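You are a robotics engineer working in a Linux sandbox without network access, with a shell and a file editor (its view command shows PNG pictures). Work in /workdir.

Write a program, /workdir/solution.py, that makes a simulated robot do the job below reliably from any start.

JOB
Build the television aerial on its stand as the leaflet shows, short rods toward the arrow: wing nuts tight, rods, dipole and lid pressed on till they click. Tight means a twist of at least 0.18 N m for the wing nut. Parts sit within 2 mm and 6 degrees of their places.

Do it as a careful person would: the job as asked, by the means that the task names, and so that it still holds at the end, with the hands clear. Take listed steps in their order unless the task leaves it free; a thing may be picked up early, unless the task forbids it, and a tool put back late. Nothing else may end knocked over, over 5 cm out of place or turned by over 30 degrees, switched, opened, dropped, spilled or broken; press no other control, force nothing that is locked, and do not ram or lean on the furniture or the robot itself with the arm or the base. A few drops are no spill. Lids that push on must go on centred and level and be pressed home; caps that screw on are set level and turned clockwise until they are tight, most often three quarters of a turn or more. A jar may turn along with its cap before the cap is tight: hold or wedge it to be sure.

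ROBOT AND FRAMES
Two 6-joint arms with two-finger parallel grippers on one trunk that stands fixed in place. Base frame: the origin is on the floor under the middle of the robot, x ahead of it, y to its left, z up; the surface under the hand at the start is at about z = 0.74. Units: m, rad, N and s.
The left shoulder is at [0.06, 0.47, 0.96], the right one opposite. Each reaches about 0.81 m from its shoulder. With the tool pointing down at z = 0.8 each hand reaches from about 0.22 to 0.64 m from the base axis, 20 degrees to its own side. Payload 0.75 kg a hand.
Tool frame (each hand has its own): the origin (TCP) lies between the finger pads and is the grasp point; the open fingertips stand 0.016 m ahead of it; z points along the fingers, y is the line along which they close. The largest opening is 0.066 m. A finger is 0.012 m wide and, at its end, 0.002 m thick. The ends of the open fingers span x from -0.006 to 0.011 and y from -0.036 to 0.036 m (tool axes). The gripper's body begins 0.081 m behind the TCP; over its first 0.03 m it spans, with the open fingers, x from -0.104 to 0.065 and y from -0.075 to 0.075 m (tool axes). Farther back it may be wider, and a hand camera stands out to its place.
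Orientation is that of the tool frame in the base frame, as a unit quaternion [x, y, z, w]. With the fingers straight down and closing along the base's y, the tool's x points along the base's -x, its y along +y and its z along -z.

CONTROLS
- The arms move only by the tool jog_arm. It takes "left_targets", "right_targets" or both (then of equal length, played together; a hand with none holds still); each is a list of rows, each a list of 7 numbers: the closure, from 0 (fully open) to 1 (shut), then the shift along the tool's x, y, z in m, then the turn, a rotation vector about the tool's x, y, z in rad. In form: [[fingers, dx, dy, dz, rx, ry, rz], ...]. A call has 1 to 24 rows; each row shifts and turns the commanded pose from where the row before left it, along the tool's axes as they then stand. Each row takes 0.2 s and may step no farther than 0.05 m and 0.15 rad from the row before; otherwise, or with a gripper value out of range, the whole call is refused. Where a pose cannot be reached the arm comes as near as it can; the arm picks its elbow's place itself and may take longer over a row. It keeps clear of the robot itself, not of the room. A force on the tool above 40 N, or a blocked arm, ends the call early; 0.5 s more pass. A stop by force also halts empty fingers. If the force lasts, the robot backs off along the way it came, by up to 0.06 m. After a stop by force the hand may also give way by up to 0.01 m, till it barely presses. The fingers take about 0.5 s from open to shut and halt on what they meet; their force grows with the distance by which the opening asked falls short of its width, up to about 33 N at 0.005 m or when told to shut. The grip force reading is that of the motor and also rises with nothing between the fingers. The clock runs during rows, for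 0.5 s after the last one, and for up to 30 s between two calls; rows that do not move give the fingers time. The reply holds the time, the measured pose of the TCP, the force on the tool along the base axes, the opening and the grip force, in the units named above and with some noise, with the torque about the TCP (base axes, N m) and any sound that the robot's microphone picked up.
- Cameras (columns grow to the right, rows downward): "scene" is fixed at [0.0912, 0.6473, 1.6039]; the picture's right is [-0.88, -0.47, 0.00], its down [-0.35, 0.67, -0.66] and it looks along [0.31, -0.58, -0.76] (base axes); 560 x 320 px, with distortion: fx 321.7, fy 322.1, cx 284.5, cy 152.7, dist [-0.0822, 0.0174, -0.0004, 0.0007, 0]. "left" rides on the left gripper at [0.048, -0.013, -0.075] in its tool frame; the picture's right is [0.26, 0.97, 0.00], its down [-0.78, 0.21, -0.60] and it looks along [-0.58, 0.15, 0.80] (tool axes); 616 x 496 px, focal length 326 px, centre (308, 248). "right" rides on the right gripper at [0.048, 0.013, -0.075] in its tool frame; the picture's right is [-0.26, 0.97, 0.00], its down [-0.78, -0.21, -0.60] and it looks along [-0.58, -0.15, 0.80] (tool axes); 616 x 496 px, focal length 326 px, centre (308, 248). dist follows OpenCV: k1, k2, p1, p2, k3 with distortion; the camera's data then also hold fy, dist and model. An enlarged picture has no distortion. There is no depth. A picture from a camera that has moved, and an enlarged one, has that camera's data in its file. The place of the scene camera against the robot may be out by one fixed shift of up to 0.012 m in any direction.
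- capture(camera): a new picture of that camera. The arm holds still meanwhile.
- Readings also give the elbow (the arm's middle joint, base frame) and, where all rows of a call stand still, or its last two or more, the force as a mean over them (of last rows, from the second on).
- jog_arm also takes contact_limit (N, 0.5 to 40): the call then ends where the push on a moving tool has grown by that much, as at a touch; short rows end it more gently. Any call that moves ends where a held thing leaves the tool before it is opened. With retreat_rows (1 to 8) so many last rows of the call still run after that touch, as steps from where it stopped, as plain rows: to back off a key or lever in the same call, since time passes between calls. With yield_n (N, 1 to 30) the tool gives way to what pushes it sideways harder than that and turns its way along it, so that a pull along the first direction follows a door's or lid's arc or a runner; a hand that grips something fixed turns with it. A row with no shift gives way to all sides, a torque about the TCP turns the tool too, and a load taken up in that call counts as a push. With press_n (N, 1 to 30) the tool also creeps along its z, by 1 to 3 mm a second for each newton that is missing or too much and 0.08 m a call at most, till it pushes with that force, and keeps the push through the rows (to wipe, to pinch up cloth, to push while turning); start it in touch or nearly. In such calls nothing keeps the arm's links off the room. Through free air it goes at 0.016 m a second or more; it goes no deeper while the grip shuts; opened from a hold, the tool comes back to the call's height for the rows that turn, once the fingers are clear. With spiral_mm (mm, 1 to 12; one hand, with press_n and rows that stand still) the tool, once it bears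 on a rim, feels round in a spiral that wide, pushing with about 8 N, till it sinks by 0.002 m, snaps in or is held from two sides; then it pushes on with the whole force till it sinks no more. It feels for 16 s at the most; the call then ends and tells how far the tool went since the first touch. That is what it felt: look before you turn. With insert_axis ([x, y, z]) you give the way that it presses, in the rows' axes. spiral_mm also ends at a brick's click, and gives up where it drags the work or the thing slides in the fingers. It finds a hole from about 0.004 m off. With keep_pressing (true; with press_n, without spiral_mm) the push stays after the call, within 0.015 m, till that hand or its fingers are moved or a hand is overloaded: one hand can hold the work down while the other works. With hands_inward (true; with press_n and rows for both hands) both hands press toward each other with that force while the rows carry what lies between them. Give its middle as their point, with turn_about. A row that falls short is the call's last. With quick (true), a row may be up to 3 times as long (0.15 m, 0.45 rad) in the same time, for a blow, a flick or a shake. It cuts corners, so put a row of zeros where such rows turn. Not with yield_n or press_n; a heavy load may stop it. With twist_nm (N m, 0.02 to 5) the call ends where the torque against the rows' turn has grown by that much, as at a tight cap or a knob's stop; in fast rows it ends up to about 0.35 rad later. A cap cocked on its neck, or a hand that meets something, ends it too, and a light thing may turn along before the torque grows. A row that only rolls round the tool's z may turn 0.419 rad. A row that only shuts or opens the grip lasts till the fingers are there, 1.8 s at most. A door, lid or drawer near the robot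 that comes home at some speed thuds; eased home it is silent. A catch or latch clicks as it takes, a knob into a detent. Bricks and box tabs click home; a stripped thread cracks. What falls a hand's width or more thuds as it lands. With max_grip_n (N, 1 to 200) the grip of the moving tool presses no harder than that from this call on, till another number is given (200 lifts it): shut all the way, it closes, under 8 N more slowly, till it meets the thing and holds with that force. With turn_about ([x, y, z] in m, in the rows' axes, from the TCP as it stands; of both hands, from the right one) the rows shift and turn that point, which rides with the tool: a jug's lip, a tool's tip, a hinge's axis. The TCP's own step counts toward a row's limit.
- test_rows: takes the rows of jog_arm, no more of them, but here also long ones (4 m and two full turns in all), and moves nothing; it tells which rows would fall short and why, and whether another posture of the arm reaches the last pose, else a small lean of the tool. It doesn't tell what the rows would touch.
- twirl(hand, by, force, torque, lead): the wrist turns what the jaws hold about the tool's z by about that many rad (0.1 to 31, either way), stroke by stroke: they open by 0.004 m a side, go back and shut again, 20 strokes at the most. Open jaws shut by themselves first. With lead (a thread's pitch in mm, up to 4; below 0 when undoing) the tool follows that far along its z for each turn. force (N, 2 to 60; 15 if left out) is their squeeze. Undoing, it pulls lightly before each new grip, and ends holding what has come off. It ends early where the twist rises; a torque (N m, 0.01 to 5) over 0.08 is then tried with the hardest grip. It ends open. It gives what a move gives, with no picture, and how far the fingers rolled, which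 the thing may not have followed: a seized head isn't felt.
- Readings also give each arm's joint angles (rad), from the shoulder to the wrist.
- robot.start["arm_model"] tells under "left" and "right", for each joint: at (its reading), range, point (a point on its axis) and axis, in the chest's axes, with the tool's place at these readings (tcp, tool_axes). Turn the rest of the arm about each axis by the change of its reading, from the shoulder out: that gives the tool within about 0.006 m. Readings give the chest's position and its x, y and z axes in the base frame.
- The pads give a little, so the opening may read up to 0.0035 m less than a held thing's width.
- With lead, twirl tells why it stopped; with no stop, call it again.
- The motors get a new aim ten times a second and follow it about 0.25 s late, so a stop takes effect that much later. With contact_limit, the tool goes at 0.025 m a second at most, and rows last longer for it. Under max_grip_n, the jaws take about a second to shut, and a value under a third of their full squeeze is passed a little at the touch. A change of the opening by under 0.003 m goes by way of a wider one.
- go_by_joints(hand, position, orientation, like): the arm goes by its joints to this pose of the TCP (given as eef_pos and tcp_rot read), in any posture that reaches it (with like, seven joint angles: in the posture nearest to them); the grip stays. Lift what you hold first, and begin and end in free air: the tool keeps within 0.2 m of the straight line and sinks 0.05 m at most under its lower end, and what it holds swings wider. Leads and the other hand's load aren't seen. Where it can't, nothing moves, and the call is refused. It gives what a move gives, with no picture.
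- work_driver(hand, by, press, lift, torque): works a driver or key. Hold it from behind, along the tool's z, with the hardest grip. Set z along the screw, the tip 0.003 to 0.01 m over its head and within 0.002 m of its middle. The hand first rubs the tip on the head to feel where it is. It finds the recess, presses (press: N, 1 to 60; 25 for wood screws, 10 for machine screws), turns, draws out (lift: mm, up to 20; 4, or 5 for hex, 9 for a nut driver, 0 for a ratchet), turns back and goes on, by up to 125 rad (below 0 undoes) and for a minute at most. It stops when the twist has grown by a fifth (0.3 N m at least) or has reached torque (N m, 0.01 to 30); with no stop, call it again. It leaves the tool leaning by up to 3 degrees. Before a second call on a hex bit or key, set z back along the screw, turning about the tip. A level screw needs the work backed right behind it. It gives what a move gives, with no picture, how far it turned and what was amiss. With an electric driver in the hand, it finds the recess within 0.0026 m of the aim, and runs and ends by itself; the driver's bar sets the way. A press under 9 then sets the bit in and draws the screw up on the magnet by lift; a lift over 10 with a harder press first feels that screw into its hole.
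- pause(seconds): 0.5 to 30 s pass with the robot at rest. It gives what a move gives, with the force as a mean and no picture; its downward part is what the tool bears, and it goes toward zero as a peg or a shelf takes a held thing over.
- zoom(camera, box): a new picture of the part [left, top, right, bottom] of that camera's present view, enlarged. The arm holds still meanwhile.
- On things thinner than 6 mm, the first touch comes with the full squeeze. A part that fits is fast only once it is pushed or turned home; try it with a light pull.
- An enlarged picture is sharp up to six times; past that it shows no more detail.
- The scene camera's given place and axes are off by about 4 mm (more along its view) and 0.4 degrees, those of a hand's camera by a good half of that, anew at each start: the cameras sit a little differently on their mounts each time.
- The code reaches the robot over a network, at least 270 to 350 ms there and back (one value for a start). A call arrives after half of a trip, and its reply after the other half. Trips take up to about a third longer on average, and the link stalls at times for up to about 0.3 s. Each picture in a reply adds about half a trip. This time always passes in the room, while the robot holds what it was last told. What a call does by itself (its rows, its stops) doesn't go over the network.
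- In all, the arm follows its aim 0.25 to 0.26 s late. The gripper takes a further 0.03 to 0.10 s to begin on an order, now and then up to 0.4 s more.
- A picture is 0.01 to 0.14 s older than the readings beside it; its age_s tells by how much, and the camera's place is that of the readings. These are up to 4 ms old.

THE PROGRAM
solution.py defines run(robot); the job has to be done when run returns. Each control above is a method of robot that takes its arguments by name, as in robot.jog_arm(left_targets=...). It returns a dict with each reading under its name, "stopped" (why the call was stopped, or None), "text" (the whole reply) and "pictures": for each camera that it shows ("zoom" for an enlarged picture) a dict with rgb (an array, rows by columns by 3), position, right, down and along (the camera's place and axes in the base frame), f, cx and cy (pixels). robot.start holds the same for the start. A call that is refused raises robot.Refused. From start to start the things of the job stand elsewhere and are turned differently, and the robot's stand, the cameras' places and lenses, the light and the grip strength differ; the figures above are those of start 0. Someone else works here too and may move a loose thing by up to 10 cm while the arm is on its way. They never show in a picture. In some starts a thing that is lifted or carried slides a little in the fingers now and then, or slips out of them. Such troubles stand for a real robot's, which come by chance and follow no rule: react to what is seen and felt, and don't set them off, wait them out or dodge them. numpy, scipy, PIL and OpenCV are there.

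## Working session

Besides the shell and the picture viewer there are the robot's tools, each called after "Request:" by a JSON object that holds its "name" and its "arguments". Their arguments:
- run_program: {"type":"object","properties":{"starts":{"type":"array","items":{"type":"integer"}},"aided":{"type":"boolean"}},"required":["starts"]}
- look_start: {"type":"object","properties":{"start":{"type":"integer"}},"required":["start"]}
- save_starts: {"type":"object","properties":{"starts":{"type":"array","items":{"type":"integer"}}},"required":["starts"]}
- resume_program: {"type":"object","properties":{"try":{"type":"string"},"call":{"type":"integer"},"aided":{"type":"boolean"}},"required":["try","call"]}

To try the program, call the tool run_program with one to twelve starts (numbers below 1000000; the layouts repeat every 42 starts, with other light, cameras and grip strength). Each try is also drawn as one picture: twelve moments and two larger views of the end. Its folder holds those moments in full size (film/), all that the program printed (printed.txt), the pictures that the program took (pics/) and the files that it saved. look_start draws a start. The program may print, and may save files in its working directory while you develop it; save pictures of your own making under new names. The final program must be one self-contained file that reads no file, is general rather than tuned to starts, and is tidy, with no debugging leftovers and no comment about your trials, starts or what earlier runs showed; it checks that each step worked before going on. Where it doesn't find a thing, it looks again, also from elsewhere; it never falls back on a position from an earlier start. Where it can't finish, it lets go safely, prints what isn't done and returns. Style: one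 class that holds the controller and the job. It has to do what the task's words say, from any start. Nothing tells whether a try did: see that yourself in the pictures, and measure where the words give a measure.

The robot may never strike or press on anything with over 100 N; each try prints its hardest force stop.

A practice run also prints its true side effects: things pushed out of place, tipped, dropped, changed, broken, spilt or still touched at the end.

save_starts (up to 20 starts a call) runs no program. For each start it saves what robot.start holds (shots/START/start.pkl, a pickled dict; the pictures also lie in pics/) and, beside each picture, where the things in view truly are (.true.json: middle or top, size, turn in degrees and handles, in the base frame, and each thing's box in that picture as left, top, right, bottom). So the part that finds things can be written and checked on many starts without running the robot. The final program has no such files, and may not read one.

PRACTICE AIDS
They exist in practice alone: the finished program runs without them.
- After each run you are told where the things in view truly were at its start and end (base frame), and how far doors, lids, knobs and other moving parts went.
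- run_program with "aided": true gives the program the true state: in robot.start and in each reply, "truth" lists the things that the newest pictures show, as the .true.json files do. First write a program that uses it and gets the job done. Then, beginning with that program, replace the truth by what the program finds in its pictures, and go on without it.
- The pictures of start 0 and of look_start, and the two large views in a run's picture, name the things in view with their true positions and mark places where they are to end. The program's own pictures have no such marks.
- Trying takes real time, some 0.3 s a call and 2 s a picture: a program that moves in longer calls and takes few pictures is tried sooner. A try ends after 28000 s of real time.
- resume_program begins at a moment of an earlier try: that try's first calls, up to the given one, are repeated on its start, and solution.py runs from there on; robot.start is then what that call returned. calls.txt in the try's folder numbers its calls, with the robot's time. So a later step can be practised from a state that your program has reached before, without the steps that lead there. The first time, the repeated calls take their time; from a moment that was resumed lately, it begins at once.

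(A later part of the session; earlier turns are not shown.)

```bash
cd /workdir && cat src/i_job.py
```

```text
    # ---- taking and setting down
    def look(self, view, names, **slacks):
        """Fits the named parts in a view. Returns those that were found."""
        if set(names) & {'stand', *self.mounted}:
            self.locate_work(view)
        return [name for name in names if self.locate(view, name, slacks.get(name))]

    def neighbours(self, point, reach, without=()):
        """The parts within reach of a point, the nearest first."""
        gaps = {name: distance(SHAPES[kind], move(inv(T), point[None]), reach) for name, (kind, T) in self.layout().items() if name not in without}
        return sorted((name for name in gaps if gaps[name] < reach), key=gaps.get)

    def widest(self, T, least, points):
        """The widest opening of the fingers that leaves them room at T."""
        return next((width for width in (OPENING, 0.05, 0.036) if width > least and hand_room(T, width, points) > 0.006), least)

    def holds(self, hand):
        return self.width(hand) > 0.004

    def take(self, name, way):
        """Picks a part up, unless it turns out to lie otherwise than was thought."""
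        hand, planned, kind = way.hand, self.pose(name), self.nodes[name].kind
        self.park(OTHER[hand])
        goal = lambda back=0.0: backed(self.pose(name) @ way.G, back)
        self.travel(hand, self.joints_for(hand, goal(0.048)), self.widest(goal(0.048), way.opening, self.obstacles(self.layout())))
        self.loosen(name, spread(1, 1, 0.5, 1, 1, 2))
        view = self.picture(hand)
        self.look(view, self.neighbours(planned[:3, 3], 0.07, [name])[:3])
        found, view.free = self.locate(view, name, spread(8, 8, 4, 8, 8, 8)), ~silhouette(view, self.blockers(view, [name]))
        log('   likeness', name, found and (round(found.score, 2), round(likeness(view, kind, found.C), 2)))  # dev
        if not found or found.score * likeness(view, kind, found.C) < 0.08:
            self.refuted.append((kind, planned[:3, 3]))
            return self.forget(name)
        if kind in ROD_LENGTHS:
            self.check_roll(view, name)
        self.ground(name)
        change = offset(planned, self.pose(name))
        log('take', name, hand, 'change', mm(change), 'opening', round(way.opening, 3), 'lean', round(lean(goal()) / DEG), way.groping)  # dev
        if (norm(change[3:]) > 15 * DEG or self.joints_for(hand, goal(), -0.02) is None
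                or fingertips_low(goal(), way.opening) < max(lowest(SHAPES[kind], self.pose(name)), TABLE) - 0.0015
                or hand_room(goal(), way.opening, self.obstacles(self.layout(), name)) < -0.0005):
            return
        self.glide(hand, goal(0.018), closure=1 - way.opening / OPENING)
        self.loosen(name, spread(0.5, 0.5, 0.2, 0.5, 0.5, 1))
        if not self.look(self.picture(hand), [name], **{name: spread(4, 4, 2, 4, 4, 4)}):
            self.forget(name)
            raise RuntimeError(f'the {name} is not to be seen from close by')
        self.glide(hand, goal(0.008))
        self.settle(hand, goal(0.008), 0.0015)
        self.glide(hand, goal())
        log('   grasp error', mm(offset(goal(), self.pose(hand))))  # dev
        if way.groping:
            self.press(hand, 5, lambda: False, 3)
            self.relax(hand)
        self.grasp(hand, name, way)

    def grasp(self, hand, name, way):
        """Shuts the fingers on a part, slowly if they meet it at a slant, lifts it a little and looks how it is held."""
        if way.skew != (0, 0) and not (self.nodes[name].kind == 'nut' and way.grip.fits):
            for width in np.arange(way.opening - 0.008, way.grip.width, -0.005):
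                self.set_fingers(hand, width)
        self.set_fingers(hand, 0)
        state(self, hand, 'gripped')  # dev
        self.grip[hand], self.clarity, gripped = way.grip, 0, self.pose(hand)
        self.attach(name, hand)
        self.squeeze(name, way.grip)
        if -0.005 < self.width(hand) - way.grip.width < 0.0025:
            self.glide(hand, lifted(gripped, 0.008))
            self.check_hold(hand)
            if self.find_load(self.picture(hand), spread(4, 4, 4, 6, 6, 6)):
                self.mountable = self.mountable and self.sits_well(hand)
                return
            self.glide(hand, gripped)
        self.refuted += [(self.nodes[name].kind, self.pose(name)[:3, 3])] * (not self.holds(hand))
        self.let_go(hand, way.opening)
        self.forget(name)
        way.grip.cost += 1
        raise RuntimeError(f'the fingers have missed the {name}')

    def squeeze(self, name, grip):
        """Takes in that the jaws have turned and centred the part. They do not turn a nut about its round hub."""
        node, hub = self.nodes[name], self.nodes[name].kind == 'nut' and grip.width == HUB
        line = unit(np.array([0, 1, 0]) - node.T[:3, 2] * node.T[1, 2]) if hub else node.T[:3, :3] @ grip.G[:3, 1]
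        node.T = turned(node.T, np.cross(line, [0, 1, 0]), PAD)
        node.T[1, 3] -= move(node.T @ grip.G, PAD)[1]
        self.loosen(name, spread(0.8, 0.8, 0.8, 3, 3, 12 if hub else 3))

    def sits_well(self, hand):
        """Whether the held part lies between the fingers about as its grip has it."""
        grip, G = self.grip[hand], inv(self.nodes[self.load(hand)].T)
        deeper = fingertips_low(grip.G, grip.width) - fingertips_low(G, grip.width)
        log('   in hand', round(math.acos(min(G[2, :3] @ grip.G[2, :3], 1)) / DEG), 'deeper', round(deeper * 1e3, 1))  # dev
        return G[2, :3] @ grip.G[2, :3] > math.cos(20 * DEG) and -0.006 < deeper < grip.spare

    def let_go(self, hand, width, parent=None):
        """Opens the fingers that far and draws them back."""
        name = self.load(hand)
        self.relax(hand, HOLD_DOWN * bool(parent and self.clicked))
        self.attach(name, parent)
        self.loosen(name, spread(1, 1, 1.5, 2, 2, 2))
        self.set_fingers(hand, min(width, OPENING))
        self.glide(hand, backed(self.pose(hand), 0.04))

    def check_hold(self, hand):
        if not self.holds(hand):
            raise RuntimeError(f'the {self.load(hand)} has slipped out')

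    def find_load(self, view, slack):
        """Fits the held part in a view, though it may have slid or turned between the pads. True if it was found."""
        name = self.load(view.hand)
        self.swivel(view.hand, 2 * DEG)
        found = self.match(view, name, slack, 8)
        if not found or found.score < 0.7 * self.clarity:
            self.swivel(view.hand, 20 * DEG)
            slack = spread(10, 10, 10, 12, 12, 12)
        found = self.locate(view, name, slack)
        self.clarity = found.score if found else 0
        return bool(found)

    def sight(self, hand, others, slack):
        """Takes a picture of the held part and of the parts it goes on. Returns the view if it shows the first of those."""
        view = self.picture(hand)
        if self.load(hand) and not self.find_load(view, slack):
            self.mountable = False
            raise RuntimeError(f'the {self.load(hand)} is not to be seen in the fingers')
        return view if others[0] in self.look(view, others) else None

    def foresight(self, view, T, others):
        """How far the place below the fingers would be left in doubt by a view like this one with the tool at T."""
        hand, layout, below = view.hand, self.layout(), shift(*move(T, PAD)[:2], self.pose(others[0])[2, 3])
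        eye, H = inv(T @ self.nodes[hand + ' camera'].T), np.diag(1 / spread(3, 3, 3, 1, 1, 1) ** 2)
        places = {name: eye @ (T @ self.nodes[name].T if name == self.load(hand) else U) for name, (_, U) in layout.items()}
        for name in others:
            shape, C = SHAPES[layout[name][0]], places[name]
            bodies = view.fingers + [(SHAPES[layout[other][0]], U) for other, U in places.items() if other != name]
            s = samples(view, shape, C, overlapping(view, shape, C, bodies), 110)
            if len(s.p) >= 10:
                J = image_edges(view, C, s)[2] @ adjoint(inv(below) @ layout[name][1])
                H += J.T @ (J * (0.2 * s.w)[:, None])
        return math.sqrt(np.diag(np.linalg.inv(H))[:2].max())

    def vantages(self, hand, T, others):
        """Poses of the tool near T from which to look past the held part at those below, the best first."""
        if self.load(hand) == 'boom':
            return [T @ shift(y=y) for y in (0.03, -0.03, 0) if self.joints_for(hand, T @ shift(y=y), 0.02) is not None]
        view, points, options = self.view_of(hand, self.robot.start['pictures'][hand]), self.surroundings(hand), []
        for x, y, z in itertools.product((0, 0.03, -0.03), (0, 0.03, -0.03), (0, 0.025)):
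            U = shift(*rz(heading(T @ frame(DOWN))) @ [x, y, z]) @ T
            q = self.joints_for(hand, U, 0.02)
            column = [q] + [self.joints_for(hand, lifted(U, height)) for height in (0.03, 0.06)]
            if q is not None and (not (x or y or z) or all(self.clearance(hand, c, points) > 0.008 for c in column if c is not None)):
                options.append((self.foresight(view, U, others) + 0.006 * norm([x, y, z]), U))
        log('   vantages', [(round(c * 1e3, 2), (1e3 * (U - T)[:3, 3]).round().tolist()) for c, U in sorted(options, key=lambda o: o[0])[:4]], 'plain', round(options[0][0] * 1e3, 2))  # dev
        return [U for _, U in sorted(options, key=lambda option: option[0])[:3]]

    def hover(self, hand, goal, heights, others):
        """Brings a held part over its goal, looking on the way down, and from the side if it hides what lies below."""
        name, heights, seen = self.load(hand), [h for h in heights if self.joints_for(hand, goal(h), 0.02) is not None], False
        if not heights:
            raise RuntimeError(f'the place for the {name} is out of reach')
        for T in self.vantages(hand, goal(heights[0]), others):
            self.travel(hand, self.joints_for(hand, T))
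            self.check_hold(hand)
            seen = self.sight(hand, others, spread(6, 6, 6, 8, 8, 8)) or seen
            log('   doubt', mm(self.doubt(name, others[0])))  # dev
            if seen and name != 'boom' and self.doubt(name, others[0])[:2].max() < 0.0008:
                break
        if not seen:
            self.shifted = True
            raise RuntimeError(f'the {others[0]} is not where it was')
        if norm((goal(heights[0]) - self.pose(hand))[:3, 3]) > 0.012:
            self.travel(hand, self.joints_for(hand, goal(heights[0])))
        for above, height in zip(heights, heights[1:]):
            if norm((goal(above) - self.pose(hand))[:2, 3]) > 0.002:
                self.glide(hand, goal(above))
            self.glide(hand, goal(height))
            self.check_hold(hand)
            self.sight(hand, others, spread(3, 3, 3, 5, 5, 5))

    def set_down(self, hand):
        """Sets the held part down on its stage, or on the best free place. Unless it surely stands there, it has to be found anew."""
        name, stage, width, step = self.load(hand), self.stage, self.grip[hand].width, self.step()
        kind, now = self.nodes[name].kind, self.obstacles(self.layout(), name)
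        stands = stage is not None and tilt(inv(stage.T) @ stage.lands) < 0.05 and tilt(stage.lands) < 0.1
        self.stage, self.mountable = None, False
        if stage is None:
            seatings = self.seatings(step, self.pose(step.on), now) if step.kind == kind else []
            stage = self.staging(kind, hand, inv(self.nodes[name].T), width, now, now, seatings)
        if stage is None:
            raise RuntimeError(f'there is no free place for the {name}')
        goal = lambda height: lifted(stage.T, height) @ inv(self.nodes[name].T)
        self.travel(hand, self.joints_for(hand, goal(0.015)))
        self.check_hold(hand)
        seen = self.find_load(self.picture(hand), spread(6, 6, 6, 8, 8, 8))
        log('SET DOWN', name, seen, stands, brief(stage.T), 'lean', round(lean(goal(0)) / DEG))  # dev
        if self.joints_for(hand, goal(0), -0.02) is None or lowest(BODY, goal(0)) < MAT + 0.002 or hand_room(goal(0), width, now) < -0.002:
            raise RuntimeError(f'the {name} has turned in the fingers')
        gap = max(MAT - 0.001 - fingertips_low(goal(0), width), 0 if seen else 0.008)
        self.glide(hand, goal(gap + 0.004))
        self.glide(hand, goal(gap - 0.002), 0.003)
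        self.let_go(hand, width + 0.008)
        self.transfers += 1
        if stands and not gap:
            self.nodes[name].T = frame(rz(heading(self.pose(name))), (*self.pose(name)[:2, 3], stage.lands[2, 3]))
        else:
            self.forget(name)

    # ---- screwing
    def stroke(self, hand, middle, end, width, **options):
        """Sets the fingers and then rolls them about their middle to that angle. Returns why that was stopped, if it was.

        Only open fingers are brought back on their line: what holds others off it would fling them the other way."""
        start = offset(middle, self.pose(hand))[5]
        path = self.through(hand, [rolled(middle, a) for a in np.linspace(start, end, int(abs(end - start) / 0.4) + 2)], np.inf)
        aims = [self.aim[hand]] + self.aims_along(hand, path[1:], None if self.width(hand) > CLEAR - 0.005 else path[0])
        return self.jog(hand, aims, 1 - width / OPENING, quick=True, **options)

    def twist(self, hand):
        """The torque with which the wrist turns clockwise."""
        return -float(self.pose(hand)[:3, 2] @ self.reply[hand + '_ft_torque'])

    def find_nut(self, view, name, step):
        """Looks for a nut on its stud. Returns how far it is above its seat, or None."""
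        seat, fits, doubt = lifted(step.seats[0], -step.thread), [], spread(0.8, 0.8, 2.5, 1, 1, 12)
        for height, yaw in itertools.product((0.001, 0.0045), np.arange(6) * np.pi / 6):
            T = seat @ frame(rz(yaw), (0, 0, height))
            self.add(name, step.on, T, doubt)
            fits.append((self.match(view, name, tries=0), T))
        found, T = max(fits, key=lambda item: item[0].score if item[0] else 0)
        self.add(name, step.on, T, doubt)
        return offset(seat, self.nodes[name].T)[2] if found and self.locate(view, name, tries=0) else None

    def spin(self, hand, name, middle):
        """Turns a nut by its wings, half a turn a stroke. True if it has become tight.

        The more the fingers lean, the wider they have to be so that neither gets in between the wings."""
        angle = lambda: offset(middle, self.pose(hand))[5]
        astray = lambda: norm(offset(rolled(middle, angle()), self.pose(hand))[:2])
        self.stroke(hand, middle, wrap(heading(inv(middle) @ self.pose(name) @ frame(DOWN)), np.pi), CLEAR)
        for k in range(22):
            if angle() > STROKE / 2 - 0.3:
                self.stroke(hand, middle, angle() - STROKE, CLEAR)
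                state(self, hand, f'   back off {mm(offset(rolled(middle, angle()), self.pose(hand)))}')  # dev
            stopped = self.stroke(hand, middle, STROKE / 2, DRIVE + 0.01 * math.sin(lean(middle)), twist_nm=0.25)
            state(self, hand, f'stroke {k} twist {self.twist(hand):.2f} off {mm(offset(rolled(middle, angle()), self.pose(hand)))}')  # dev
< truncated lines 247-322 >
... """Presses down harder and harder, up to a limit, until it is done."""
        for _ in range(count):
            if done() or self.bearing(hand) > limit:
                return
            self.push(hand, 4)
            state(self, hand, 'push')  # dev

    def entered(self, step, height, drop):
        """Whether a part is in its place, by its height over the seat and by how much lower it has got than when it was blocked."""
        if self.clicked or step.kind in STRADDLING:
            return self.clicked
        return (step.first < 0.007 and drop > 0.0023) or (not step.thread and height < min(0.6 * step.first, 0.004))

    def next_peck(self, step, pecks):
        """Where beside its seat to try a part next. Legs first feel across the boom; once they are astride, the pin feels along it."""
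        if step.kind in STRADDLING:
            astride = [k for k, peck in enumerate(pecks) if peck.height < step.first - 0.003]
            across, since = (pecks[astride[-1]].aside[1], len(pecks) - 1 - astride[-1]) if astride else (0, len(pecks))
            return np.array([SWEEP[len(astride)], across + SWEEP[since]])
        pecks = pecks[bool(step.thread):]
        deepest = min(pecks, key=lambda peck: peck.level, default=None)
        found = step.first < 0.007 and any(peck.level - deepest.level > 0.0023 for peck in pecks)
        return PECKS[len(pecks)] + (deepest.at if found else 0)

    def insert(self, hand, step, seat, others):
        """Brings a part that hovers over its seat down on it. Where it is blocked, it tries the places round about.

        A nut drops so little that it is first set beside the hole, to feel how high the stud is."""
        name, tip, pecks, self.clicked = self.load(hand), self.tip(hand), [], False
        place = lambda: offset(self.pose(step.on) @ seat, self.pose(name))
        height = lambda: place()[2]
        for _ in PECKS:
            feeling = step.thread and not pecks
            aside = 0.005 * (inv(self.pose(step.on) @ seat) @ self.pose(hand))[:2, 1] if feeling else self.next_peck(step, pecks)
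            goal = lambda z: self.pose(step.on) @ seat @ shift(*aside, z) @ inv(self.nodes[name].T)
            self.settle(hand, goal(step.first + 0.005), 0.001 if feeling else 0.0005)
            self.lower(hand, goal, height, step)
            if step.kind in STRADDLING and height() < step.first - 0.003:
                self.press(hand, step.force, lambda: self.clicked or height() < step.floor)
            pecks.append(Rec(aside=aside, level=move(forward(hand, self.q[hand]), tip)[2], at=place()[:2], height=height()))
            drop = max(peck.level for peck in pecks) - pecks[-1].level
            log('PECK', name, aside * 1e3, mm(place()), self.clicked, round(drop * 1e3, 1)); show_truth(self, hand, step.kind, above=0.8)  # dev
            if self.entered(step, height(), drop):
                return
            if step.kind not in ('balun', 'lid', *STRADDLING) and drop < 0.0005 and abs(height() - step.first) < 0.005:
                D = self.relative(name, step.on)[0]
                self.tie(name, step.on, lifted(D, step.first - height()), spread(1e3, 1e3, 0.5 if step.thread else 1.5, 1e3, 1e3, 1e3))
            self.rise(hand, step, seat, others)
        raise RuntimeError(f'the {name} does not go on')

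    def rise(self, hand, step, seat, others):
        """Lifts a part that was blocked off its place, and looks at both again."""
        name = self.load(hand)
        self.relax(hand)
        self.glide(hand, lifted(self.pose(hand), step.first + 0.008 - min(offset(self.pose(step.on) @ seat, self.pose(name))[2], step.first)))
        self.check_hold(hand)
        self.glide(hand, self.pose(step.on) @ seat @ shift(z=step.first + 0.006) @ inv(self.nodes[name].T))
        self.loosen('stand', SLIDING / 2)
        self.loosen(name, spread(0.3, 0.3, 0.3, 1, 1, 0.5))
        self.swivel(hand, 4 * DEG)
        self.sight(hand, others, spread(3, 3, 3, 5, 5, 5))
        if not self.sits_well(hand):
            raise RuntimeError(f'the {name} has shifted in the fingers')

    def mount(self, hand, step):
        """Puts the held part on its seat and lets go of it."""
        name, width = self.load(hand), self.grip[hand].width
        others, points = self.fixture(step, (self.pose(step.on) @ step.seats[0])[:3, 3]), self.obstacles(self.layout(), name)
        cost, seat = seat_option(hand, inv(self.nodes[name].T), width, step, self.pose(step.on), points)
        log('mount', name, hand, 'cost', round(cost, 1), others)  # dev
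        if cost == np.inf:
            cost, seat = seat_option(hand, self.grip[hand].G, width, step, self.pose(step.on), points)
        goal = lambda height: lifted(self.pose(step.on) @ seat, height) @ inv(self.nodes[name].T)
        self.loosen('stand', SLIDING)
        tight = distance(SHAPES[step.kind], move(inv(lifted(self.pose(step.on) @ seat, step.first + 0.025)), points)) < 0.01
        self.hover(hand, goal, [step.first + more for more in [0.055] * tight + [0.025, 0.007]], others)
        log('   doubt', mm(self.doubt(name, step.on)), 'lean', round(lean(self.pose(hand)) / DEG), 'room', hand_room(goal(0), width, self.obstacles(self.layout(), name)), 'in hand', mm(offset(inv(self.grip[hand].G), self.nodes[name].T)))  # dev
        self.checkpoint('hover ' + name)  # dev
        self.mountable = False
        if (not self.sits_well(hand) or self.joints_for(hand, goal(0), -0.02) is None
                or hand_room(goal(0), width, self.obstacles(self.layout(), name)) < -0.004):
            raise RuntimeError(f'the {name} sits badly in the fingers')
        self.insert(hand, step, seat, others)
        self.placed, self.nodes[name].seat = Rec(name=name, hand=hand, presses=0), seat
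        rooms = {gap: hand_room(self.pose(hand), width + gap, self.obstacles(self.layout(), name)) for gap in (0.018, 0.013, 0.008)}
        self.let_go(hand, width + next(gap for gap in rooms if rooms[gap] > min(rooms[0.008] - 0.0005, 0.003)), step.on)
        self.set_fingers(hand, self.widest(self.pose(hand), self.width(hand), self.obstacles(self.layout())))
        self.checkpoint('set ' + name)  # dev

    def fast(self):
        """Whether the part that was last put on has clicked, and none has popped off."""
        return self.clicked and self.unlatched(1) <= 0

    def off_seat(self, view, name, step):
        """How far off its seat a view shows a part, or None. It is also sought farther away, but cannot lie below its seat."""
        seat = self.nodes[name].seat
        self.loosen('stand', 2 * SLIDING)
        self.add(name, step.on, seat, spread(1, 1, 2, 2, 2, 2))
        self.look(view, self.fixture(step, self.pose(name)[:3, 3]))
        for slack in (spread(4, 4, 6, 6, 6, 6), None):
            self.add(name, step.on, seat, spread(1, 1, 2, 2, 2, 2))
            found = self.locate(view, name, slack)
            if offset(seat, self.nodes[name].T)[2] > -0.002:
                break
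        return offset(seat, self.nodes[name].T) if found else None

    def seated(self, name, step, hand):
        """Looks whether a part sits on its seat: with the hand that is over it, if there is one, and if need be from other sides.

        The balun's shiny can is hard to measure, but its pocket leaves it little play."""
        views, place = [self.picture(hand)] if hand else [], (self.pose(step.on) @ self.nodes[name].seat)[:3, 3]
        aside, above, turn_limit = (0.008, 0.004, 12) if step.kind == 'balun' else (0.0022, 0.007, 6) if step.clicks else (0.003, 0.005, 6)
        for k in range(3):
            if len(views) <= k:
                self.look_down(views, place, 0.18)
            off = self.off_seat(views[k], name, step) if len(views) > k else None
            log('PLACED', name, off is not None, off is not None and mm(off), self.clicked, self.unlatched(1)); show_truth(self, hand, step.kind, above=0.8)  # dev
            if step.clicks and self.fast():
                return True
            if off is not None:
                return norm(off[:2]) < aside and off[2] < above and norm(off[3:]) < turn_limit * DEG
        self.forget(name)
        return False

    def press_home(self, name, step):
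        """Presses on a part that sits on its seat until it clicks."""
        way = pressing_way(step.kind, self.pose(name), self.obstacles(self.layout(), name))
        log('PRESS HOME', name, way and (way.hand, round(way.cost, 1)))  # dev
        if way:
            hand, goal = way.hand, lambda back=0.0: backed(self.pose(name) @ way.G, back)
            self.park(OTHER[hand])
            self.travel(hand, self.joints_for(hand, goal(0.035)), self.widest(goal(0.035), way.opening, self.obstacles(self.layout())))
            self.look(self.picture(hand), self.fixture(step, self.pose(name)[:3, 3]) + [name])
            self.set_fingers(hand, way.opening)
            self.glide(hand, goal(0.008))
            self.settle(hand, goal(0.008), 0.001)
            self.glide(hand, goal())
            self.set_fingers(hand, 0)
            self.press(hand, step.force, self.fast, 12)
            self.relax(hand, HOLD_DOWN)
            self.set_fingers(hand, way.opening)
            self.glide(hand, backed(self.pose(hand), 0.04))

    def secure(self, step):
        """Finishes the step whose part was let go on its seat, or notes that the part has come off."""
        name = self.placed.name
        done = self.screw(name, step) if step.thread else self.seated(name, step, self.placed.hand)
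        if done and step.clicks and not self.fast():
            self.placed.hand, self.placed.presses = None, self.placed.presses + 1
            self.press_home(name, step)
            done = self.clicked
            if not done and self.placed.presses < (5 if name == 'dipole' else 2):
                return
        self.placed = None
        if not done:
            self.attach(name, None)
            raise RuntimeError(f'the {name} has not stayed on its seat')
        if not step.thread:
            self.tie(name, step.on, self.nodes[name].seat, spread(0.4, 0.4, 0.4, 0.7, 0.7, 0.7))
        self.mounted.append(name)
        self.latched += min(self.unlatched(), 0)
        self.checkpoint('done ' + name)  # dev

    def refasten(self):
        """After a pop, takes up again the step of the next part that may have made it."""
        self.suspects = [name for name in self.suspects if name in self.mounted and self.steps[self.mounted.index(name)].clicks]
        log('REFASTEN', self.suspects, self.unlatched())  # dev
        if self.suspects:
            index = self.mounted.index(self.suspects.pop(0))
            self.placed, self.clicked = Rec(name=self.mounted.pop(index), hand=None, presses=0), True
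            self.steps.insert(len(self.mounted), self.steps.pop(index))
        else:
            self.latched += self.unlatched()

    # ---- the job
    def fetch(self, step):
        """Takes up a part for a step, or one that has to be moved first."""
        name, way = self.best_way(step)
        if way is None:
            self.forget(name)
            raise RuntimeError(f'there is no way to take the {name}')
        log('WAY', name, way.hand, round(way.cost, 1), 'staged' if way.stage else 'direct', way.skew)  # dev
        for other in self.layout() if way.stage is None else ():
            aside = other not in self.mounted + ['stand', name] and self.cleared.count(other) < 6 and self.clearing(other, name)
            if aside:
                name, way = other, aside
                self.cleared.append(other)
                log('CLEARING', name, way.hand, way.skew)  # dev
                break
        self.stage, self.mountable = way.stage, way.stage is None
        self.take(name, way)

    def advance(self):
        """Takes the next action toward the step whose turn it is."""
        step, hand = self.step(), next(filter(self.load, HANDS), None)
        if hand and not self.holds(hand):
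            self.forget(self.load(hand))
        elif self.shifted:
            self.find_stand()
        elif hand and self.mountable:
            self.mount(hand, step)
        elif hand:
            self.set_down(hand)
        elif self.placed:
            self.secure(step)
        elif self.lost_at is not None or not self.loose(step.kind):
            self.seek(step.kind)
        else:
            self.fetch(step)

    def withdraw(self):
        """Takes each hand straight up from whatever it may touch."""
        for hand in HANDS:
            if self.clearance(hand, self.q[hand], self.surroundings(hand)) < 0.01:
                self.relax(hand)
                for goal in (lifted(self.pose(hand), 0.025), backed(self.pose(hand), 0.025)):
                    if self.joints_for(hand, goal) is not None:
                        self.glide(hand, goal)
                        break

    def attempt(self, action, *arguments):
        """Does an action; after a setback the hands draw back. True if it went well."""
        try:
            action(*arguments)
            return True
        except Exception as setback:
            log('SETBACK', repr(setback), '' if type(setback) is RuntimeError else traceback.format_exc())  # dev
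            if action != self.withdraw:
                self.attempt(self.withdraw)
            return False

    def complete(self):
        """Keeps at the next step until it is done and no click is missing, or it has gone wrong too often."""
        count, setbacks, self.transfers = len(self.mounted), 0, 0
        for _ in range(90):
            if setbacks > PATIENCE or (len(self.mounted) > count and self.unlatched() <= 0):
                break
            setbacks += not self.attempt(self.refasten if len(self.mounted) > count else self.advance)
        return len(self.mounted) > count

    def prepare(self):
        """Finds the parts. Of the two nuts on the clamp, the one that is nearer to the robot's middle comes first."""
        self.seek()
        if not self.loose('stand'):
            raise RuntimeError('the stand is not to be found')
        boom = self.pose('stand') @ self.steps[0].seats[0]
        self.steps[2:4] = sorted(self.steps[2:4], key=lambda step: abs((boom @ step.seats[0])[1, 3]))

    def retire(self, hand):
        """Sets down what the hand still holds and takes it clear of the work."""
        if self.load(hand) and self.holds(hand):
            self.set_down(hand)
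        self.park(hand)

    def build(self):
        """Does the steps in their order, and tells what is left undone."""
        if any(self.attempt(self.prepare) for _ in range(3)):
            all(self.complete() for _ in LEAFLET)
        for hand in HANDS:
            any(self.attempt(self.retire, hand) for _ in range(3))
        left = [step.kind for step in self.steps[len(self.mounted):]]
        print('not done: ' + ', '.join(left) if left else 'the aerial is built')
```

```bash
cd /workdir && sed -n 245,325p src/i_job.py
```

```text
            stopped = self.stroke(hand, middle, STROKE / 2, DRIVE + 0.01 * math.sin(lean(middle)), twist_nm=0.25)
            state(self, hand, f'stroke {k} twist {self.twist(hand):.2f} off {mm(offset(rolled(middle, angle()), self.pose(hand)))}')  # dev
            while stopped and 'torque' in stopped and angle() < STROKE / 2 + 0.1 and astray() < 0.006:
                self.stroke(hand, middle, angle() + 0.11, CLENCH)
                state(self, hand, f'tighten twist {self.twist(hand):.2f} at {angle():.2f} off {mm(offset(rolled(middle, angle()), self.pose(hand)))}')  # dev
                if self.twist(hand) > 0.4:
                    return True
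            if astray() > 0.007:
                break
        return False

    def screw(self, name, step):
        """Screws a nut that sits on its stud down till it is tight. False if it has come off."""
        seat, tight, misses = lambda: (self.pose(step.on) @ lifted(step.seats[0], -step.thread))[:3, 3], False, 0
        others = self.fixture(step, seat())
        ways = [turning_way(hand, seat(), self.obstacles(self.layout(), name)) for hand in HANDS]
        if not any(ways):
            raise RuntimeError(f'there is no room to turn the {name}')
        way = min(filter(None, ways), key=lambda way: way.cost)
        hand, planned = way.hand, seat()
        log('SCREW', name, hand, 'cost', round(way.cost, 1), 'room', round(way.room * 1e3, 1), 'lean', round(lean(way.T) / DEG))  # dev
        middle = lambda: shift(*(seat() - planned)) @ way.T
        goal = lambda back=0.0: backed(rolled(middle(), 0), back)
        self.park(OTHER[hand])
        for _ in range(7):
            self.travel(hand, self.joints_for(hand, backed(rolled(middle(), (0, 1.3, -1.3)[misses]), 0.03)), CLEAR)
            self.loosen('stand', 3 * SLIDING)
            view = self.sight(hand, others, None)
            if view is None:
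                self.shifted = True
                raise RuntimeError(f'the {step.on} is not where it was')
            height = self.find_nut(view, name, step)
            log('NUT', name, height and round(height * 1e3, 1), tight); show_truth(self, hand, 'nut', 'stand')  # dev
            misses = misses + 1 if height is None else 0
            if misses > 2 and not tight:
                self.forget(name)
            if misses > 2 or (tight and not misses and height < 0.0035):
                return tight
            if misses:
                continue
            self.glide(hand, goal(0.012))
            self.look(self.picture(hand), others + [name])
            self.glide(hand, goal(0.003))
            self.settle(hand, goal(0.003), 0.001)
            self.glide(hand, goal())
            tight = self.spin(hand, name, middle())
            self.relax(hand)
            self.set_fingers(hand, CLEAR)
            self.glide(hand, backed(self.pose(hand), 0.03))
        raise RuntimeError(f'the {name} does not get tight')

    # ---- mounting
    def fixture(self, step, point):
        """The parts by which the place of a step is told."""
        near = [name for name in self.neighbours(point, 0.05) if name in self.mounted or name == 'stand']
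        return [step.on] + [name for name in near if name != step.on][:3]

    def lower(self, hand, goal, height, step):
        """Lowers a held part bit by bit until it bears on something, clicks or is as low as it may go.

        Near a touch the shoulder does it: whether that sticks or slips, the part stays on its line. Once the part
        is guided by what it goes on, it is not steered any more."""
        stalls, free = 0, True
        while stalls < 3 and height() > step.floor:
            before = height()
            free = free and not stalls and before > step.first - 0.001
            target = lambda z: goal(z) if free else lifted(self.pose(hand), z - before)
            if 0.005 < before < step.first - 0.006:
                self.glide(hand, target(max(before - 0.009, 0.002)))
            else:
                self.ease(hand, target(min(before - 0.003, max(step.first - 0.002, before - 0.005))), [1, 3, 4, 5])
            state(self, hand, f'lower {mm(offset(goal(0) @ self.nodes[self.load(hand)].T, self.pose(self.load(hand))))}')  # dev
            stalls = stalls + 1 if before - height() < 0.001 else 0
            if self.bearing(hand) > 7 or self.clicked:
                return

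    def press(self, hand, limit, done, count=9):
        """Presses down harder and harder, up to a limit, until it is done."""
        for _ in range(count):
            if done() or self.bearing(hand) > limit:
                return
```

```bash
cd /workdir && cat src/h_move.py src/h_seek.py
```

```text
    # ---- travelling
    def tool_at(self, hand, q):
        """Where the tool truly is when the joints read q."""
        arm = shift(*-SHOULDER[hand]) @ forward(hand, q + self.joint_errors(hand, q)[0])
        return self.nodes[hand + ' base'].T @ arm @ self.nodes[hand + ' wrist'].T @ self.nodes[hand].T

    def load(self, hand):
        return next((name for name, node in self.nodes.items() if node.kind and node.parent == hand), None)

    def surroundings(self, hand):
        """Points on all that a travelling hand has to keep clear of."""
        other = links(OTHER[hand], self.q[OTHER[hand]])[0][[2, 4, 5], :3, 3]
        arm = (np.linspace(other[:-1], other[1:], 12).reshape(-1, 1, 3) + 0.07 * np.vstack([np.eye(3), -np.eye(3)])).reshape(-1, 3)
        return np.vstack([self.obstacles(self.layout(), self.load(hand)), move(self.pose('mat'), EASEL), arm])

    def clearance(self, hand, q, points):
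        """The room around the hand, the forearm and the load, which needs more the longer it is, at the joint readings q; 0.03 at the most."""
        T, load, width = self.tool_at(hand, q), self.load(hand), max(self.width(hand), OPENING * (1 - self.closure[hand]))
        bodies = [(BODY, T, 1)] + [(FINGERS[s], T @ shift(y=s * width / 2), 1) for s in (-1, 1)]
        if load:
            bodies.append((SHAPES[self.nodes[load].kind], T @ self.nodes[load].T, 0.9 + self.span(hand) / 0.25))
        rooms = [arm_room(hand, q, points), 0.03]
        for shape, U, need in bodies:
            corners, far = move(U, shape.corners), 0.03 * need
            near = boxed(points, corners.min(0) - far, corners.max(0) + far)
            rooms += [distance(shape, move(inv(U), near), far) / need, (corners[:, 2].min() - TABLE) / need]
        return min(rooms)

    def span(self, hand):
        """How far the load stands out."""
        return np.abs(SHAPES[self.nodes[self.load(hand)].kind].corners).max() if self.load(hand) else 0

    def above(self, hand, T, height):
        """Joint readings for the pose T raised to a height, and drawn in toward the shoulder as far as need be."""
        inward = unit(np.append(SHOULDER[hand][:2] - T[:2, 3], 0))
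        for k in range(9):
            q = self.joints_for(hand, shift(*(0.02 * k * inward + max(height - T[2, 3], 0) * UP)) @ T, 0.02)
            if q is not None and q[2] > 0.6:
                return q
        return None

    def routes(self, hand, end):
        """Ways through the joints' space to the readings end, the shortest first."""
        S, E = self.pose(hand), self.tool_at(hand, end)
        yield [end]
        for height in (0.85, 0.9, 0.95, 1.0, 1.06):
            for out, back in ((0, 0), (0.05, 0), (0, 0.05), (0.05, 0.05)):
                first, last = backed(S, out), backed(E, back)
                stops = [self.joints_for(hand, first), self.above(hand, first, height), self.above(hand, last, height), self.joints_for(hand, last)]
                yield [q for q in stops if q is not None] + [end]
            near = [self.above(hand, frame(T[:3, :3], SHOULDER[hand] + (T[:3, 3] - SHOULDER[hand]) * [0.8, 0.8, 1]), height) for T in (S, E)]
            yield [q for q in (self.above(hand, S, height), *near, self.above(hand, E, height)) if q is not None] + [end]
        for shifts, height in zip(DETOURS, itertools.cycle((0.92, 0.98, 1.04))):
            first, last = shift(*shifts[0]) @ S, shift(*shifts[1]) @ E
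            stops = [self.joints_for(hand, first), self.above(hand, first, height), self.above(hand, last, height), self.joints_for(hand, last)]
            yield [q for q in stops if q is not None] + [end]

    def travel(self, hand, end, width=None):
        """Takes the hand through free air to the joint readings end, by a route with room to spare."""
        if end is None:
            raise RuntimeError('the place is out of reach')
        if width is not None:
            self.closure[hand] = 1 - width / OPENING
        points, span, best = self.surroundings(hand), self.span(hand), None
        ends = [self.clearance(hand, q, points) for q in (self.q[hand], end)]
        for tried, stops in enumerate(self.routes(hand, end)):
            path, gone, last = [], [0.0], self.q[hand]
            for stop in stops:
                turns = np.abs(stop - last)
                sweep = turns @ [0.5, 0.55, 0.4, 0.1, 0.2, 0.03] + span * (turns[0] + turns[3:].sum())
                count = int(np.ceil(max(sweep / 0.045, turns[3:].sum() / 0.22 + turns[:3].sum() / 0.15) - 0.05))
                shares = np.linspace(0, 1, count + 1)[0 if path and count else 1:]
                path += [last + (stop - last) * share for share in shares]
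                gone += [gone[-1] + sweep * share for share in shares]
                last = stop if count else last
            spare = 0.0
            for q, s in zip(path, gone[1:]):
                need = min(0.025, ends[0] - 0.002 + 0.12 * s, ends[1] - 0.002 + 0.12 * (gone[-1] - s))
                spare = min(spare, (self.clearance(hand, q, points) - need) / (0.6 * abs(need) + 0.003))
                if best and spare <= best.spare:
                    break
            else:
                best = Rec(spare=spare, path=path or [end])
            if best.spare >= (0 if tried < 25 else -0.5):
                break
        log('travel', hand, len(best.path), 'spare', round(best.spare, 1), tried, (np.array(ends) * 1e3).round())  # dev
        if best.spare < -1:
            raise RuntimeError('no free way for the hand')
        if not self.follow(hand, best.path, quick=True):
            raise RuntimeError('the hand was stopped on its way')
        self.note_lead(hand)

    def park(self, hand):
        q = PARKED
        if norm(self.q[hand] - q) > 0.2:
            self.travel(hand, q)

    def lookout(self, hand, point, reach, avoid=()):
        """Joint readings and their cost for a view of a point from about that far above, unlike the views to avoid."""
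        options, points = [], self.surroundings(hand)
        for slant, bearing, spin in itertools.product((0, 0.25, 0.5, 0.75), np.arange(8) * np.pi / 4, np.arange(12) * np.pi / 6):
            R = rz(bearing) @ ry(slant) @ rz(spin) @ DOWN
            if slant or not bearing:
                q = inverse(hand, frame(R @ rx(-0.2), point - reach * R[:, 2]) @ inv(self.lens[hand]), 0.1)
                if q is not None and q[2] > 0.7:
                    alike = sum(max(0, 1 - norm(R[:, 2] - d) / 0.5) for d in avoid)
                    options.append((4 * slant ** 2 + 0.15 * norm(q - self.q[hand]) + 0.15 * abs(q[3]) + 3 * alike, q, R[:, 2]))
        for cost, q, direction in sorted(options, key=lambda o: o[0])[:30]:
            if self.clearance(hand, q, points) > 0.025:
                return Rec(cost=cost, hand=hand, q=q, direction=direction)
        return None

    # ---- finding the parts
    def keep(self, view, number, close=False):
        """Gives a view a frame of its own, so that it stays of use when the hand has moved on."""
        self.add(f'view {number}', view.camera, np.eye(4), np.full(6, 1e-6))
        view.camera, view.close = f'view {number}', close
        self.attach(view.camera, None)
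        return view

    def enter(self, name, kind, T):
        """Enters a part that lies about at T."""
        self.add(name, None, T, np.ones(6), kind=kind)
        self.P[self.nodes[name].at, self.nodes[name].at] = lying_doubt(kind, T, 30)

    def forget(self, name):
        self.lost_at = self.pose(name)[:3, 3]
        self.attach(name, None)
        self.nodes[name].kind = None

    def ground(self, name):
        """Takes in that a part lies flat, if its foot is clearly on the mat or clearly beside it."""
        kind, T = self.nodes[name].kind, self.pose(name)
        rest = max(RESTS[kind], key=lambda U: U[2, :3] @ T[2, :3])
        flat = frame(turn(np.cross(T[:3, :3] @ rest[2, :3], UP)) @ T[:3, :3], T[:3, 3])
        corners = move(inv(self.pose('mat')) @ flat, SHAPES[kind].corners)
        beyond = (np.abs(corners[corners[:, 2] < corners[:, 2].min() + 0.003, :2]) - MAT_SIZE / 2).max(1)
        if rest[2, :3] @ T[2, :3] > 0.95 and (beyond.max() < -0.006 or beyond.min() > 0.006):
            height = (MAT if beyond.max() < 0 else TABLE) - lowest(SHAPES[kind], flat)
            if abs(height) < 0.005:
                D, J = self.relative(name, None)
                A = adjoint(inv(frame(D[:3, :3])))
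                H = A.T @ np.diag(1 / spread(1e3, 1e3, 0.6, 0.4, 0.4, 1e3) ** 2) @ A
                self.update(J, H, H @ offset(D, lifted(flat, height)))

    def check_roll(self, view, name):
        """Looks from close by whether a rod stands on its legs, as was thought, or lies otherwise."""
        kind, T = self.nodes[name].kind, self.pose(name)
        options = rod_rolls(view, self.pose(view.camera), kind, T, self.blockers(view, [name]))
        for option in options:
            beyond = (np.abs(move(inv(self.pose('mat')), option.T[:3, 3])[:2]) - MAT_SIZE / 2).max()
            grounds = [MAT] * bool(beyond < 0.02) + [TABLE] * bool(beyond > -0.02)
            gap = min(abs(lowest(SHAPES[kind], option.T) - height) for height in grounds)
            option.value += 8 * (option.T[2, :3] @ T[2, :3] > 0.7) - 3 * min(gap / 0.002, 4) ** 2
        best = max(options, key=lambda option: option.value, default=None)
        log('   rolls', [(round(tilt(o.T) / DEG), round(o.value)) for o in options])  # dev
        if best and best.T[2, :3] @ T[2, :3] < 0.7:
            self.enter(name, kind, best.T)
            self.locate(view, name, tries=0)

    def shown(self, view, points):
        """The share of some points (base frame) that lie in the free area of a view."""
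        uv = np.rint(project(view, move(inv(self.pose(view.camera)), points))).astype(int)
        uv = uv[((uv >= 0) & (uv < view.size)).all(1)]
        return view.free[uv[:, 1], uv[:, 0]].sum() / len(points)

    def distrust(self, kind, place):
        """How much more it takes to believe in a part at a place: where one was not borne out before, or where print looks like a nut."""
        printed = kind == 'nut' and (np.abs(move(inv(self.pose('mat')), place)[:2] - LABEL) < LABEL_SIZE / 2).all()
        return 0.3 * printed + 0.08 * sum(other == kind and norm((place - there)[:2]) < 0.025 for other, there in self.refuted)

    def weigh(self, views, kind, T, seen_in):
        """How far all the views bear out that a part lies at T, as it was seen in one of them."""
        (first, K), option = self.chain(seen_in.camera), Rec(kind=kind, T=T, seen_in=seen_in, views=[], close=False)
        option.evidence = -self.distrust(kind, T[:3, 3])
        for view in views:
            shown = self.shown(view, move(T, CLOUDS[kind]))
            if shown > 0.3:
                camera, J = self.chain(view.camera)
                C = inv(camera) @ T
                J = adjoint(inv(first) @ T) @ K - adjoint(C) @ J
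                found = search(view, TELLING[kind], C, J @ self.P @ J.T + np.diag(spread(2, 2, 3, 3, 3, 2) ** 2), view.blockers, 2)
                value = found.score * likeness(view, kind, found.C) - 0.004 * found.odd if found else 0
                value *= 1 if tilt(T) < 0.5 else 0.9 if tilt(T) < 2 else 0.8
                option.evidence += shown * (value - 0.22) * (2 if view.close else 1)
                option.close |= view.close
                option.views += [view] * (value > 0.25 and view is not seen_in)
        return option

    def spots(self, views, kinds, only=None):
        """Where the views show something like the mark of a missing part of those kinds, first where they agree best."""
        kind = next(filter(self.missing, kinds), None)
        if kind is None:
            return []
        for view in views:
            view.blockers = self.blockers(view)
            view.free = ~silhouette(view, view.blockers, 4)
        found = [patches(view, self.pose(view.camera), kind, view.free) for view in views]
        for spot in itertools.chain(*found):
            values = [max((other.value for other in others if norm(other.place - spot.place) < 0.02), default=0)
                      for view, others in zip(views, found) if self.shown(view, spot.place[None])]
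            spot.kinds, spot.rank = kinds, spot.value + (kind != 'boom') * 3 * sum(values) / (len(values) + 1) - 3 * self.distrust(kind, spot.place)
        wanted = [spot for spot in itertools.chain(*found) if (only is None or any(spot.view is view for view in only))
                  and (np.abs(move(inv(self.pose('mat')), spot.place)[:2]) < WORK_AREA).all()]
        return sorted(wanted, key=lambda spot: -spot.rank)

    def missing(self, kind):
        names = [kind] if MARKS[kind].count == 1 else [f'{kind} {k + 1}' for k in range(MARKS[kind].count)]
        return [name for name in names if name not in self.nodes or not self.nodes[name].kind]

    def accept(self, option):
        """Enters a part that was found, unless another thing is in its place or it turns out to float or to be sunk."""
        kind, name = option.kind, self.missing(option.kind)[0]
        if distance(SHAPES[kind], move(inv(option.T), self.obstacles(self.layout()))) < -0.002:
            return False
        self.enter(name, kind, option.T)
        for view in [option.seen_in] + option.views:
            self.locate(view, name, tries=0 if view is option.seen_in else 3)
        log('accepted', name, round(option.evidence, 2), brief(self.pose(name)), len(option.views), 'low', round(lowest(SHAPES[kind], self.pose(name)) * 1e3))  # dev
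        if not option.close and not TABLE - 0.007 < lowest(SHAPES[kind], self.pose(name)) < MAT + 0.007:
            self.nodes[name].kind = None
            return False
        self.ground(name)
        return True

    def explain(self, views, spot, kinds):
        """The part of those kinds, and its pose, that accounts best for a spot, and whether that is beyond doubt; or None.

        The boom's row of holes looks alike in several poses, so those next to the best are weighed too."""
        view, camera, options = spot.view, self.pose(spot.view.camera), []
        for kind in filter(self.missing, kinds):
            poses = matches(view, camera, kind, guesses(spot, camera, kind, view.free), view.blockers)
            options += [self.weigh(views, kind, T, view) for T in poses]
        for _ in range(4 if options and 'boom' in kinds else 0):
            twins = [max(options, key=lambda option: option.evidence).T @ twin for twin in BOOM_TWINS]
            options += [self.weigh(views, 'boom', T, view) for T in twins if all(norm((T - o.T) @ [0.1, 0, 0, 1]) > 0.012 for o in options)]
        log('  spot', (spot.place[:2] * 1e3).round(), view.camera, round(spot.rank, 2), [f'{o.kind} {o.evidence:.2f} t{tilt(o.T) / DEG:.0f}' for o in options])  # dev
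        if not options:
            return None
        best, *rivals = sorted(options, key=lambda option: -option.evidence)
        plain = tilt(best.T) < 0.5 and all(rival.evidence < (0.65 if best.kind == 'boom' else 0.8) * best.evidence for rival in rivals)
        best.sure = best.evidence > (0.55 if best.kind == 'boom' else 0.3) and (plain or best.close)
        return best

    def recognise(self, views, patience, only=None):
        """Enters those of the missing parts that the views show clearly, or only those that catch the eye in some of them.

        Returns the spots that are left to explain, the most promising first."""
        left = []
        for kinds in FAMILIES:
            tried, failures, spots = [], 0, self.spots(views, kinds, only)
            while spots and failures < patience:
                spot = spots.pop(0)
                if sum(norm(other.place - spot.place) < 0.02 for other in tried) < 2:
                    best = self.explain(views, spot, kinds)
                    tried.append(spot)
                    if best and best.sure and self.accept(best):
                        spots = self.spots(views, kinds, only)
                    else:
                        failures += 1
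                        spot.rank += 4 * max(best.evidence, 0) if best else 0
                        left.append(spot)
            left += spots
        return sorted(left, key=lambda spot: -spot.rank)

    def lacking(self):
        return [name for kind in MARKS for name in self.missing(kind)]

    def look_down(self, views, point, reach, hands=None):
        """Adds to the views one of a point from about that far, from a side that it has not been seen from."""
        cameras = [self.pose(view.camera) for view in views]
        avoid = [T[:3, 2] for T in cameras if norm(T[:3, 3] + reach * T[:3, 2] - point) < 0.09]
        for hand in hands or HANDS[::1 if point[1] > 0 else -1]:
            if not self.load(hand):
                self.park(OTHER[hand])
                lookout = self.lookout(hand, point, reach, avoid)
                if lookout:
                    self.travel(hand, lookout.q, OPENING)
                    views.append(self.keep(self.picture(hand), len(views), reach < 0.26))
                    return

    def survey(self, views):
        for hand in HANDS:
            for x, y in SURVEY:
                self.look_down(views, np.array([x, y * SIDE[hand], MAT]), 0.34, [hand])

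    def examine(self, views, spots, count):
        """Takes a close look at the most promising of the spots, until nothing is missing."""
        seen = []
        for spot in spots:
            if len(seen) < count and any(map(self.missing, spot.kinds)) and all(norm(spot.place - place) > 0.05 for place in seen):
                seen.append(spot.place)
                before = len(views)
                for _ in range(2):
                    self.look_down(views, spot.place, 0.2)
                self.recognise(views, 3, views[before:])

    def seek(self, kind=None):
        """Looks for the missing parts: near the place where one was lost, and if that yields none of the kind that is needed,
        all over the table and once more from other sides."""
        views, place, self.lost_at = [], self.lost_at, None
        if place is not None:
            for _ in range(2):
                self.look_down(views, np.append(place[:2], MAT), 0.3)
            self.examine(views, self.recognise(views, 6), 2)
        for _ in range(2):
            if self.lacking() and not (kind and self.loose(kind)):
                self.survey(views)
                if not self.layout():
                    self.find_mat(views)
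                self.dump_views(views)  # dev
                self.examine(views, self.recognise(views, 10), 8)
        if kind and not self.loose(kind):
            raise RuntimeError(f'no {kind} is to be found')

    def find_stand(self):
        """Looks for the stand after it has been pushed out of its place."""
        views = []
        self.loosen('stand', 8 * SLIDING)
        for _ in range(2):
            self.look_down(views, self.pose('stand')[:3, 3], 0.33)
        if not [view for view in views if self.locate_work(view, spread(25, 25, 0.1, 0.03, 0.03, 6))]:
            raise RuntimeError('the stand is not to be found')
        self.shifted = False

    def find_mat(self, views):
        """Finds the mat as the rectangle of its size that holds the most blue, and lines the views up on its outline."""
        grid = np.stack(np.meshgrid(np.arange(0, 1, 0.005), np.arange(-0.8, 0.9, 0.005), [MAT], indexing='ij'), -1)[:, :, 0]
        votes, counts = np.zeros((2, *grid.shape[:2]), np.float32)
        for view in views:
            uv, free = project(view, move(inv(self.pose(view.camera)), grid)).astype(np.float32), ~silhouette(view, view.fingers, 4)
            votes += cv2.remap((2 * colour_map(view, 'blue') - 1) * free, uv, None, cv2.INTER_NEAREST)
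            counts += cv2.remap(free.astype(np.float32), uv, None, cv2.INTER_NEAREST)
        score = cv2.blur(votes / (counts + 0.1), tuple(int(v) for v in np.rint(MAT_SIZE[::-1] / 0.005)), borderType=cv2.BORDER_CONSTANT)
        self.add('mat', None, shift(*grid[np.unravel_index(score.argmax(), score.shape)]), spread(25, 25, 0.3, 0.03, 0.03, 0.5))
        for view in views:
            C, J = self.relative('mat', view.camera)
            cover, plain = J @ self.P @ J.T + np.diag(MAT_NOISE ** 2), mat_view(view, C)
            found = plain and search(plain, MAT_SHAPE, C, cover, view.fingers)
            if found and found.score > 0.4 and found.odd < 30:
                self.absorb(J, cover, found, MAT_NOISE)
            log('mat', view.camera, found and (round(found.score, 2), round(found.odd)))  # dev
```

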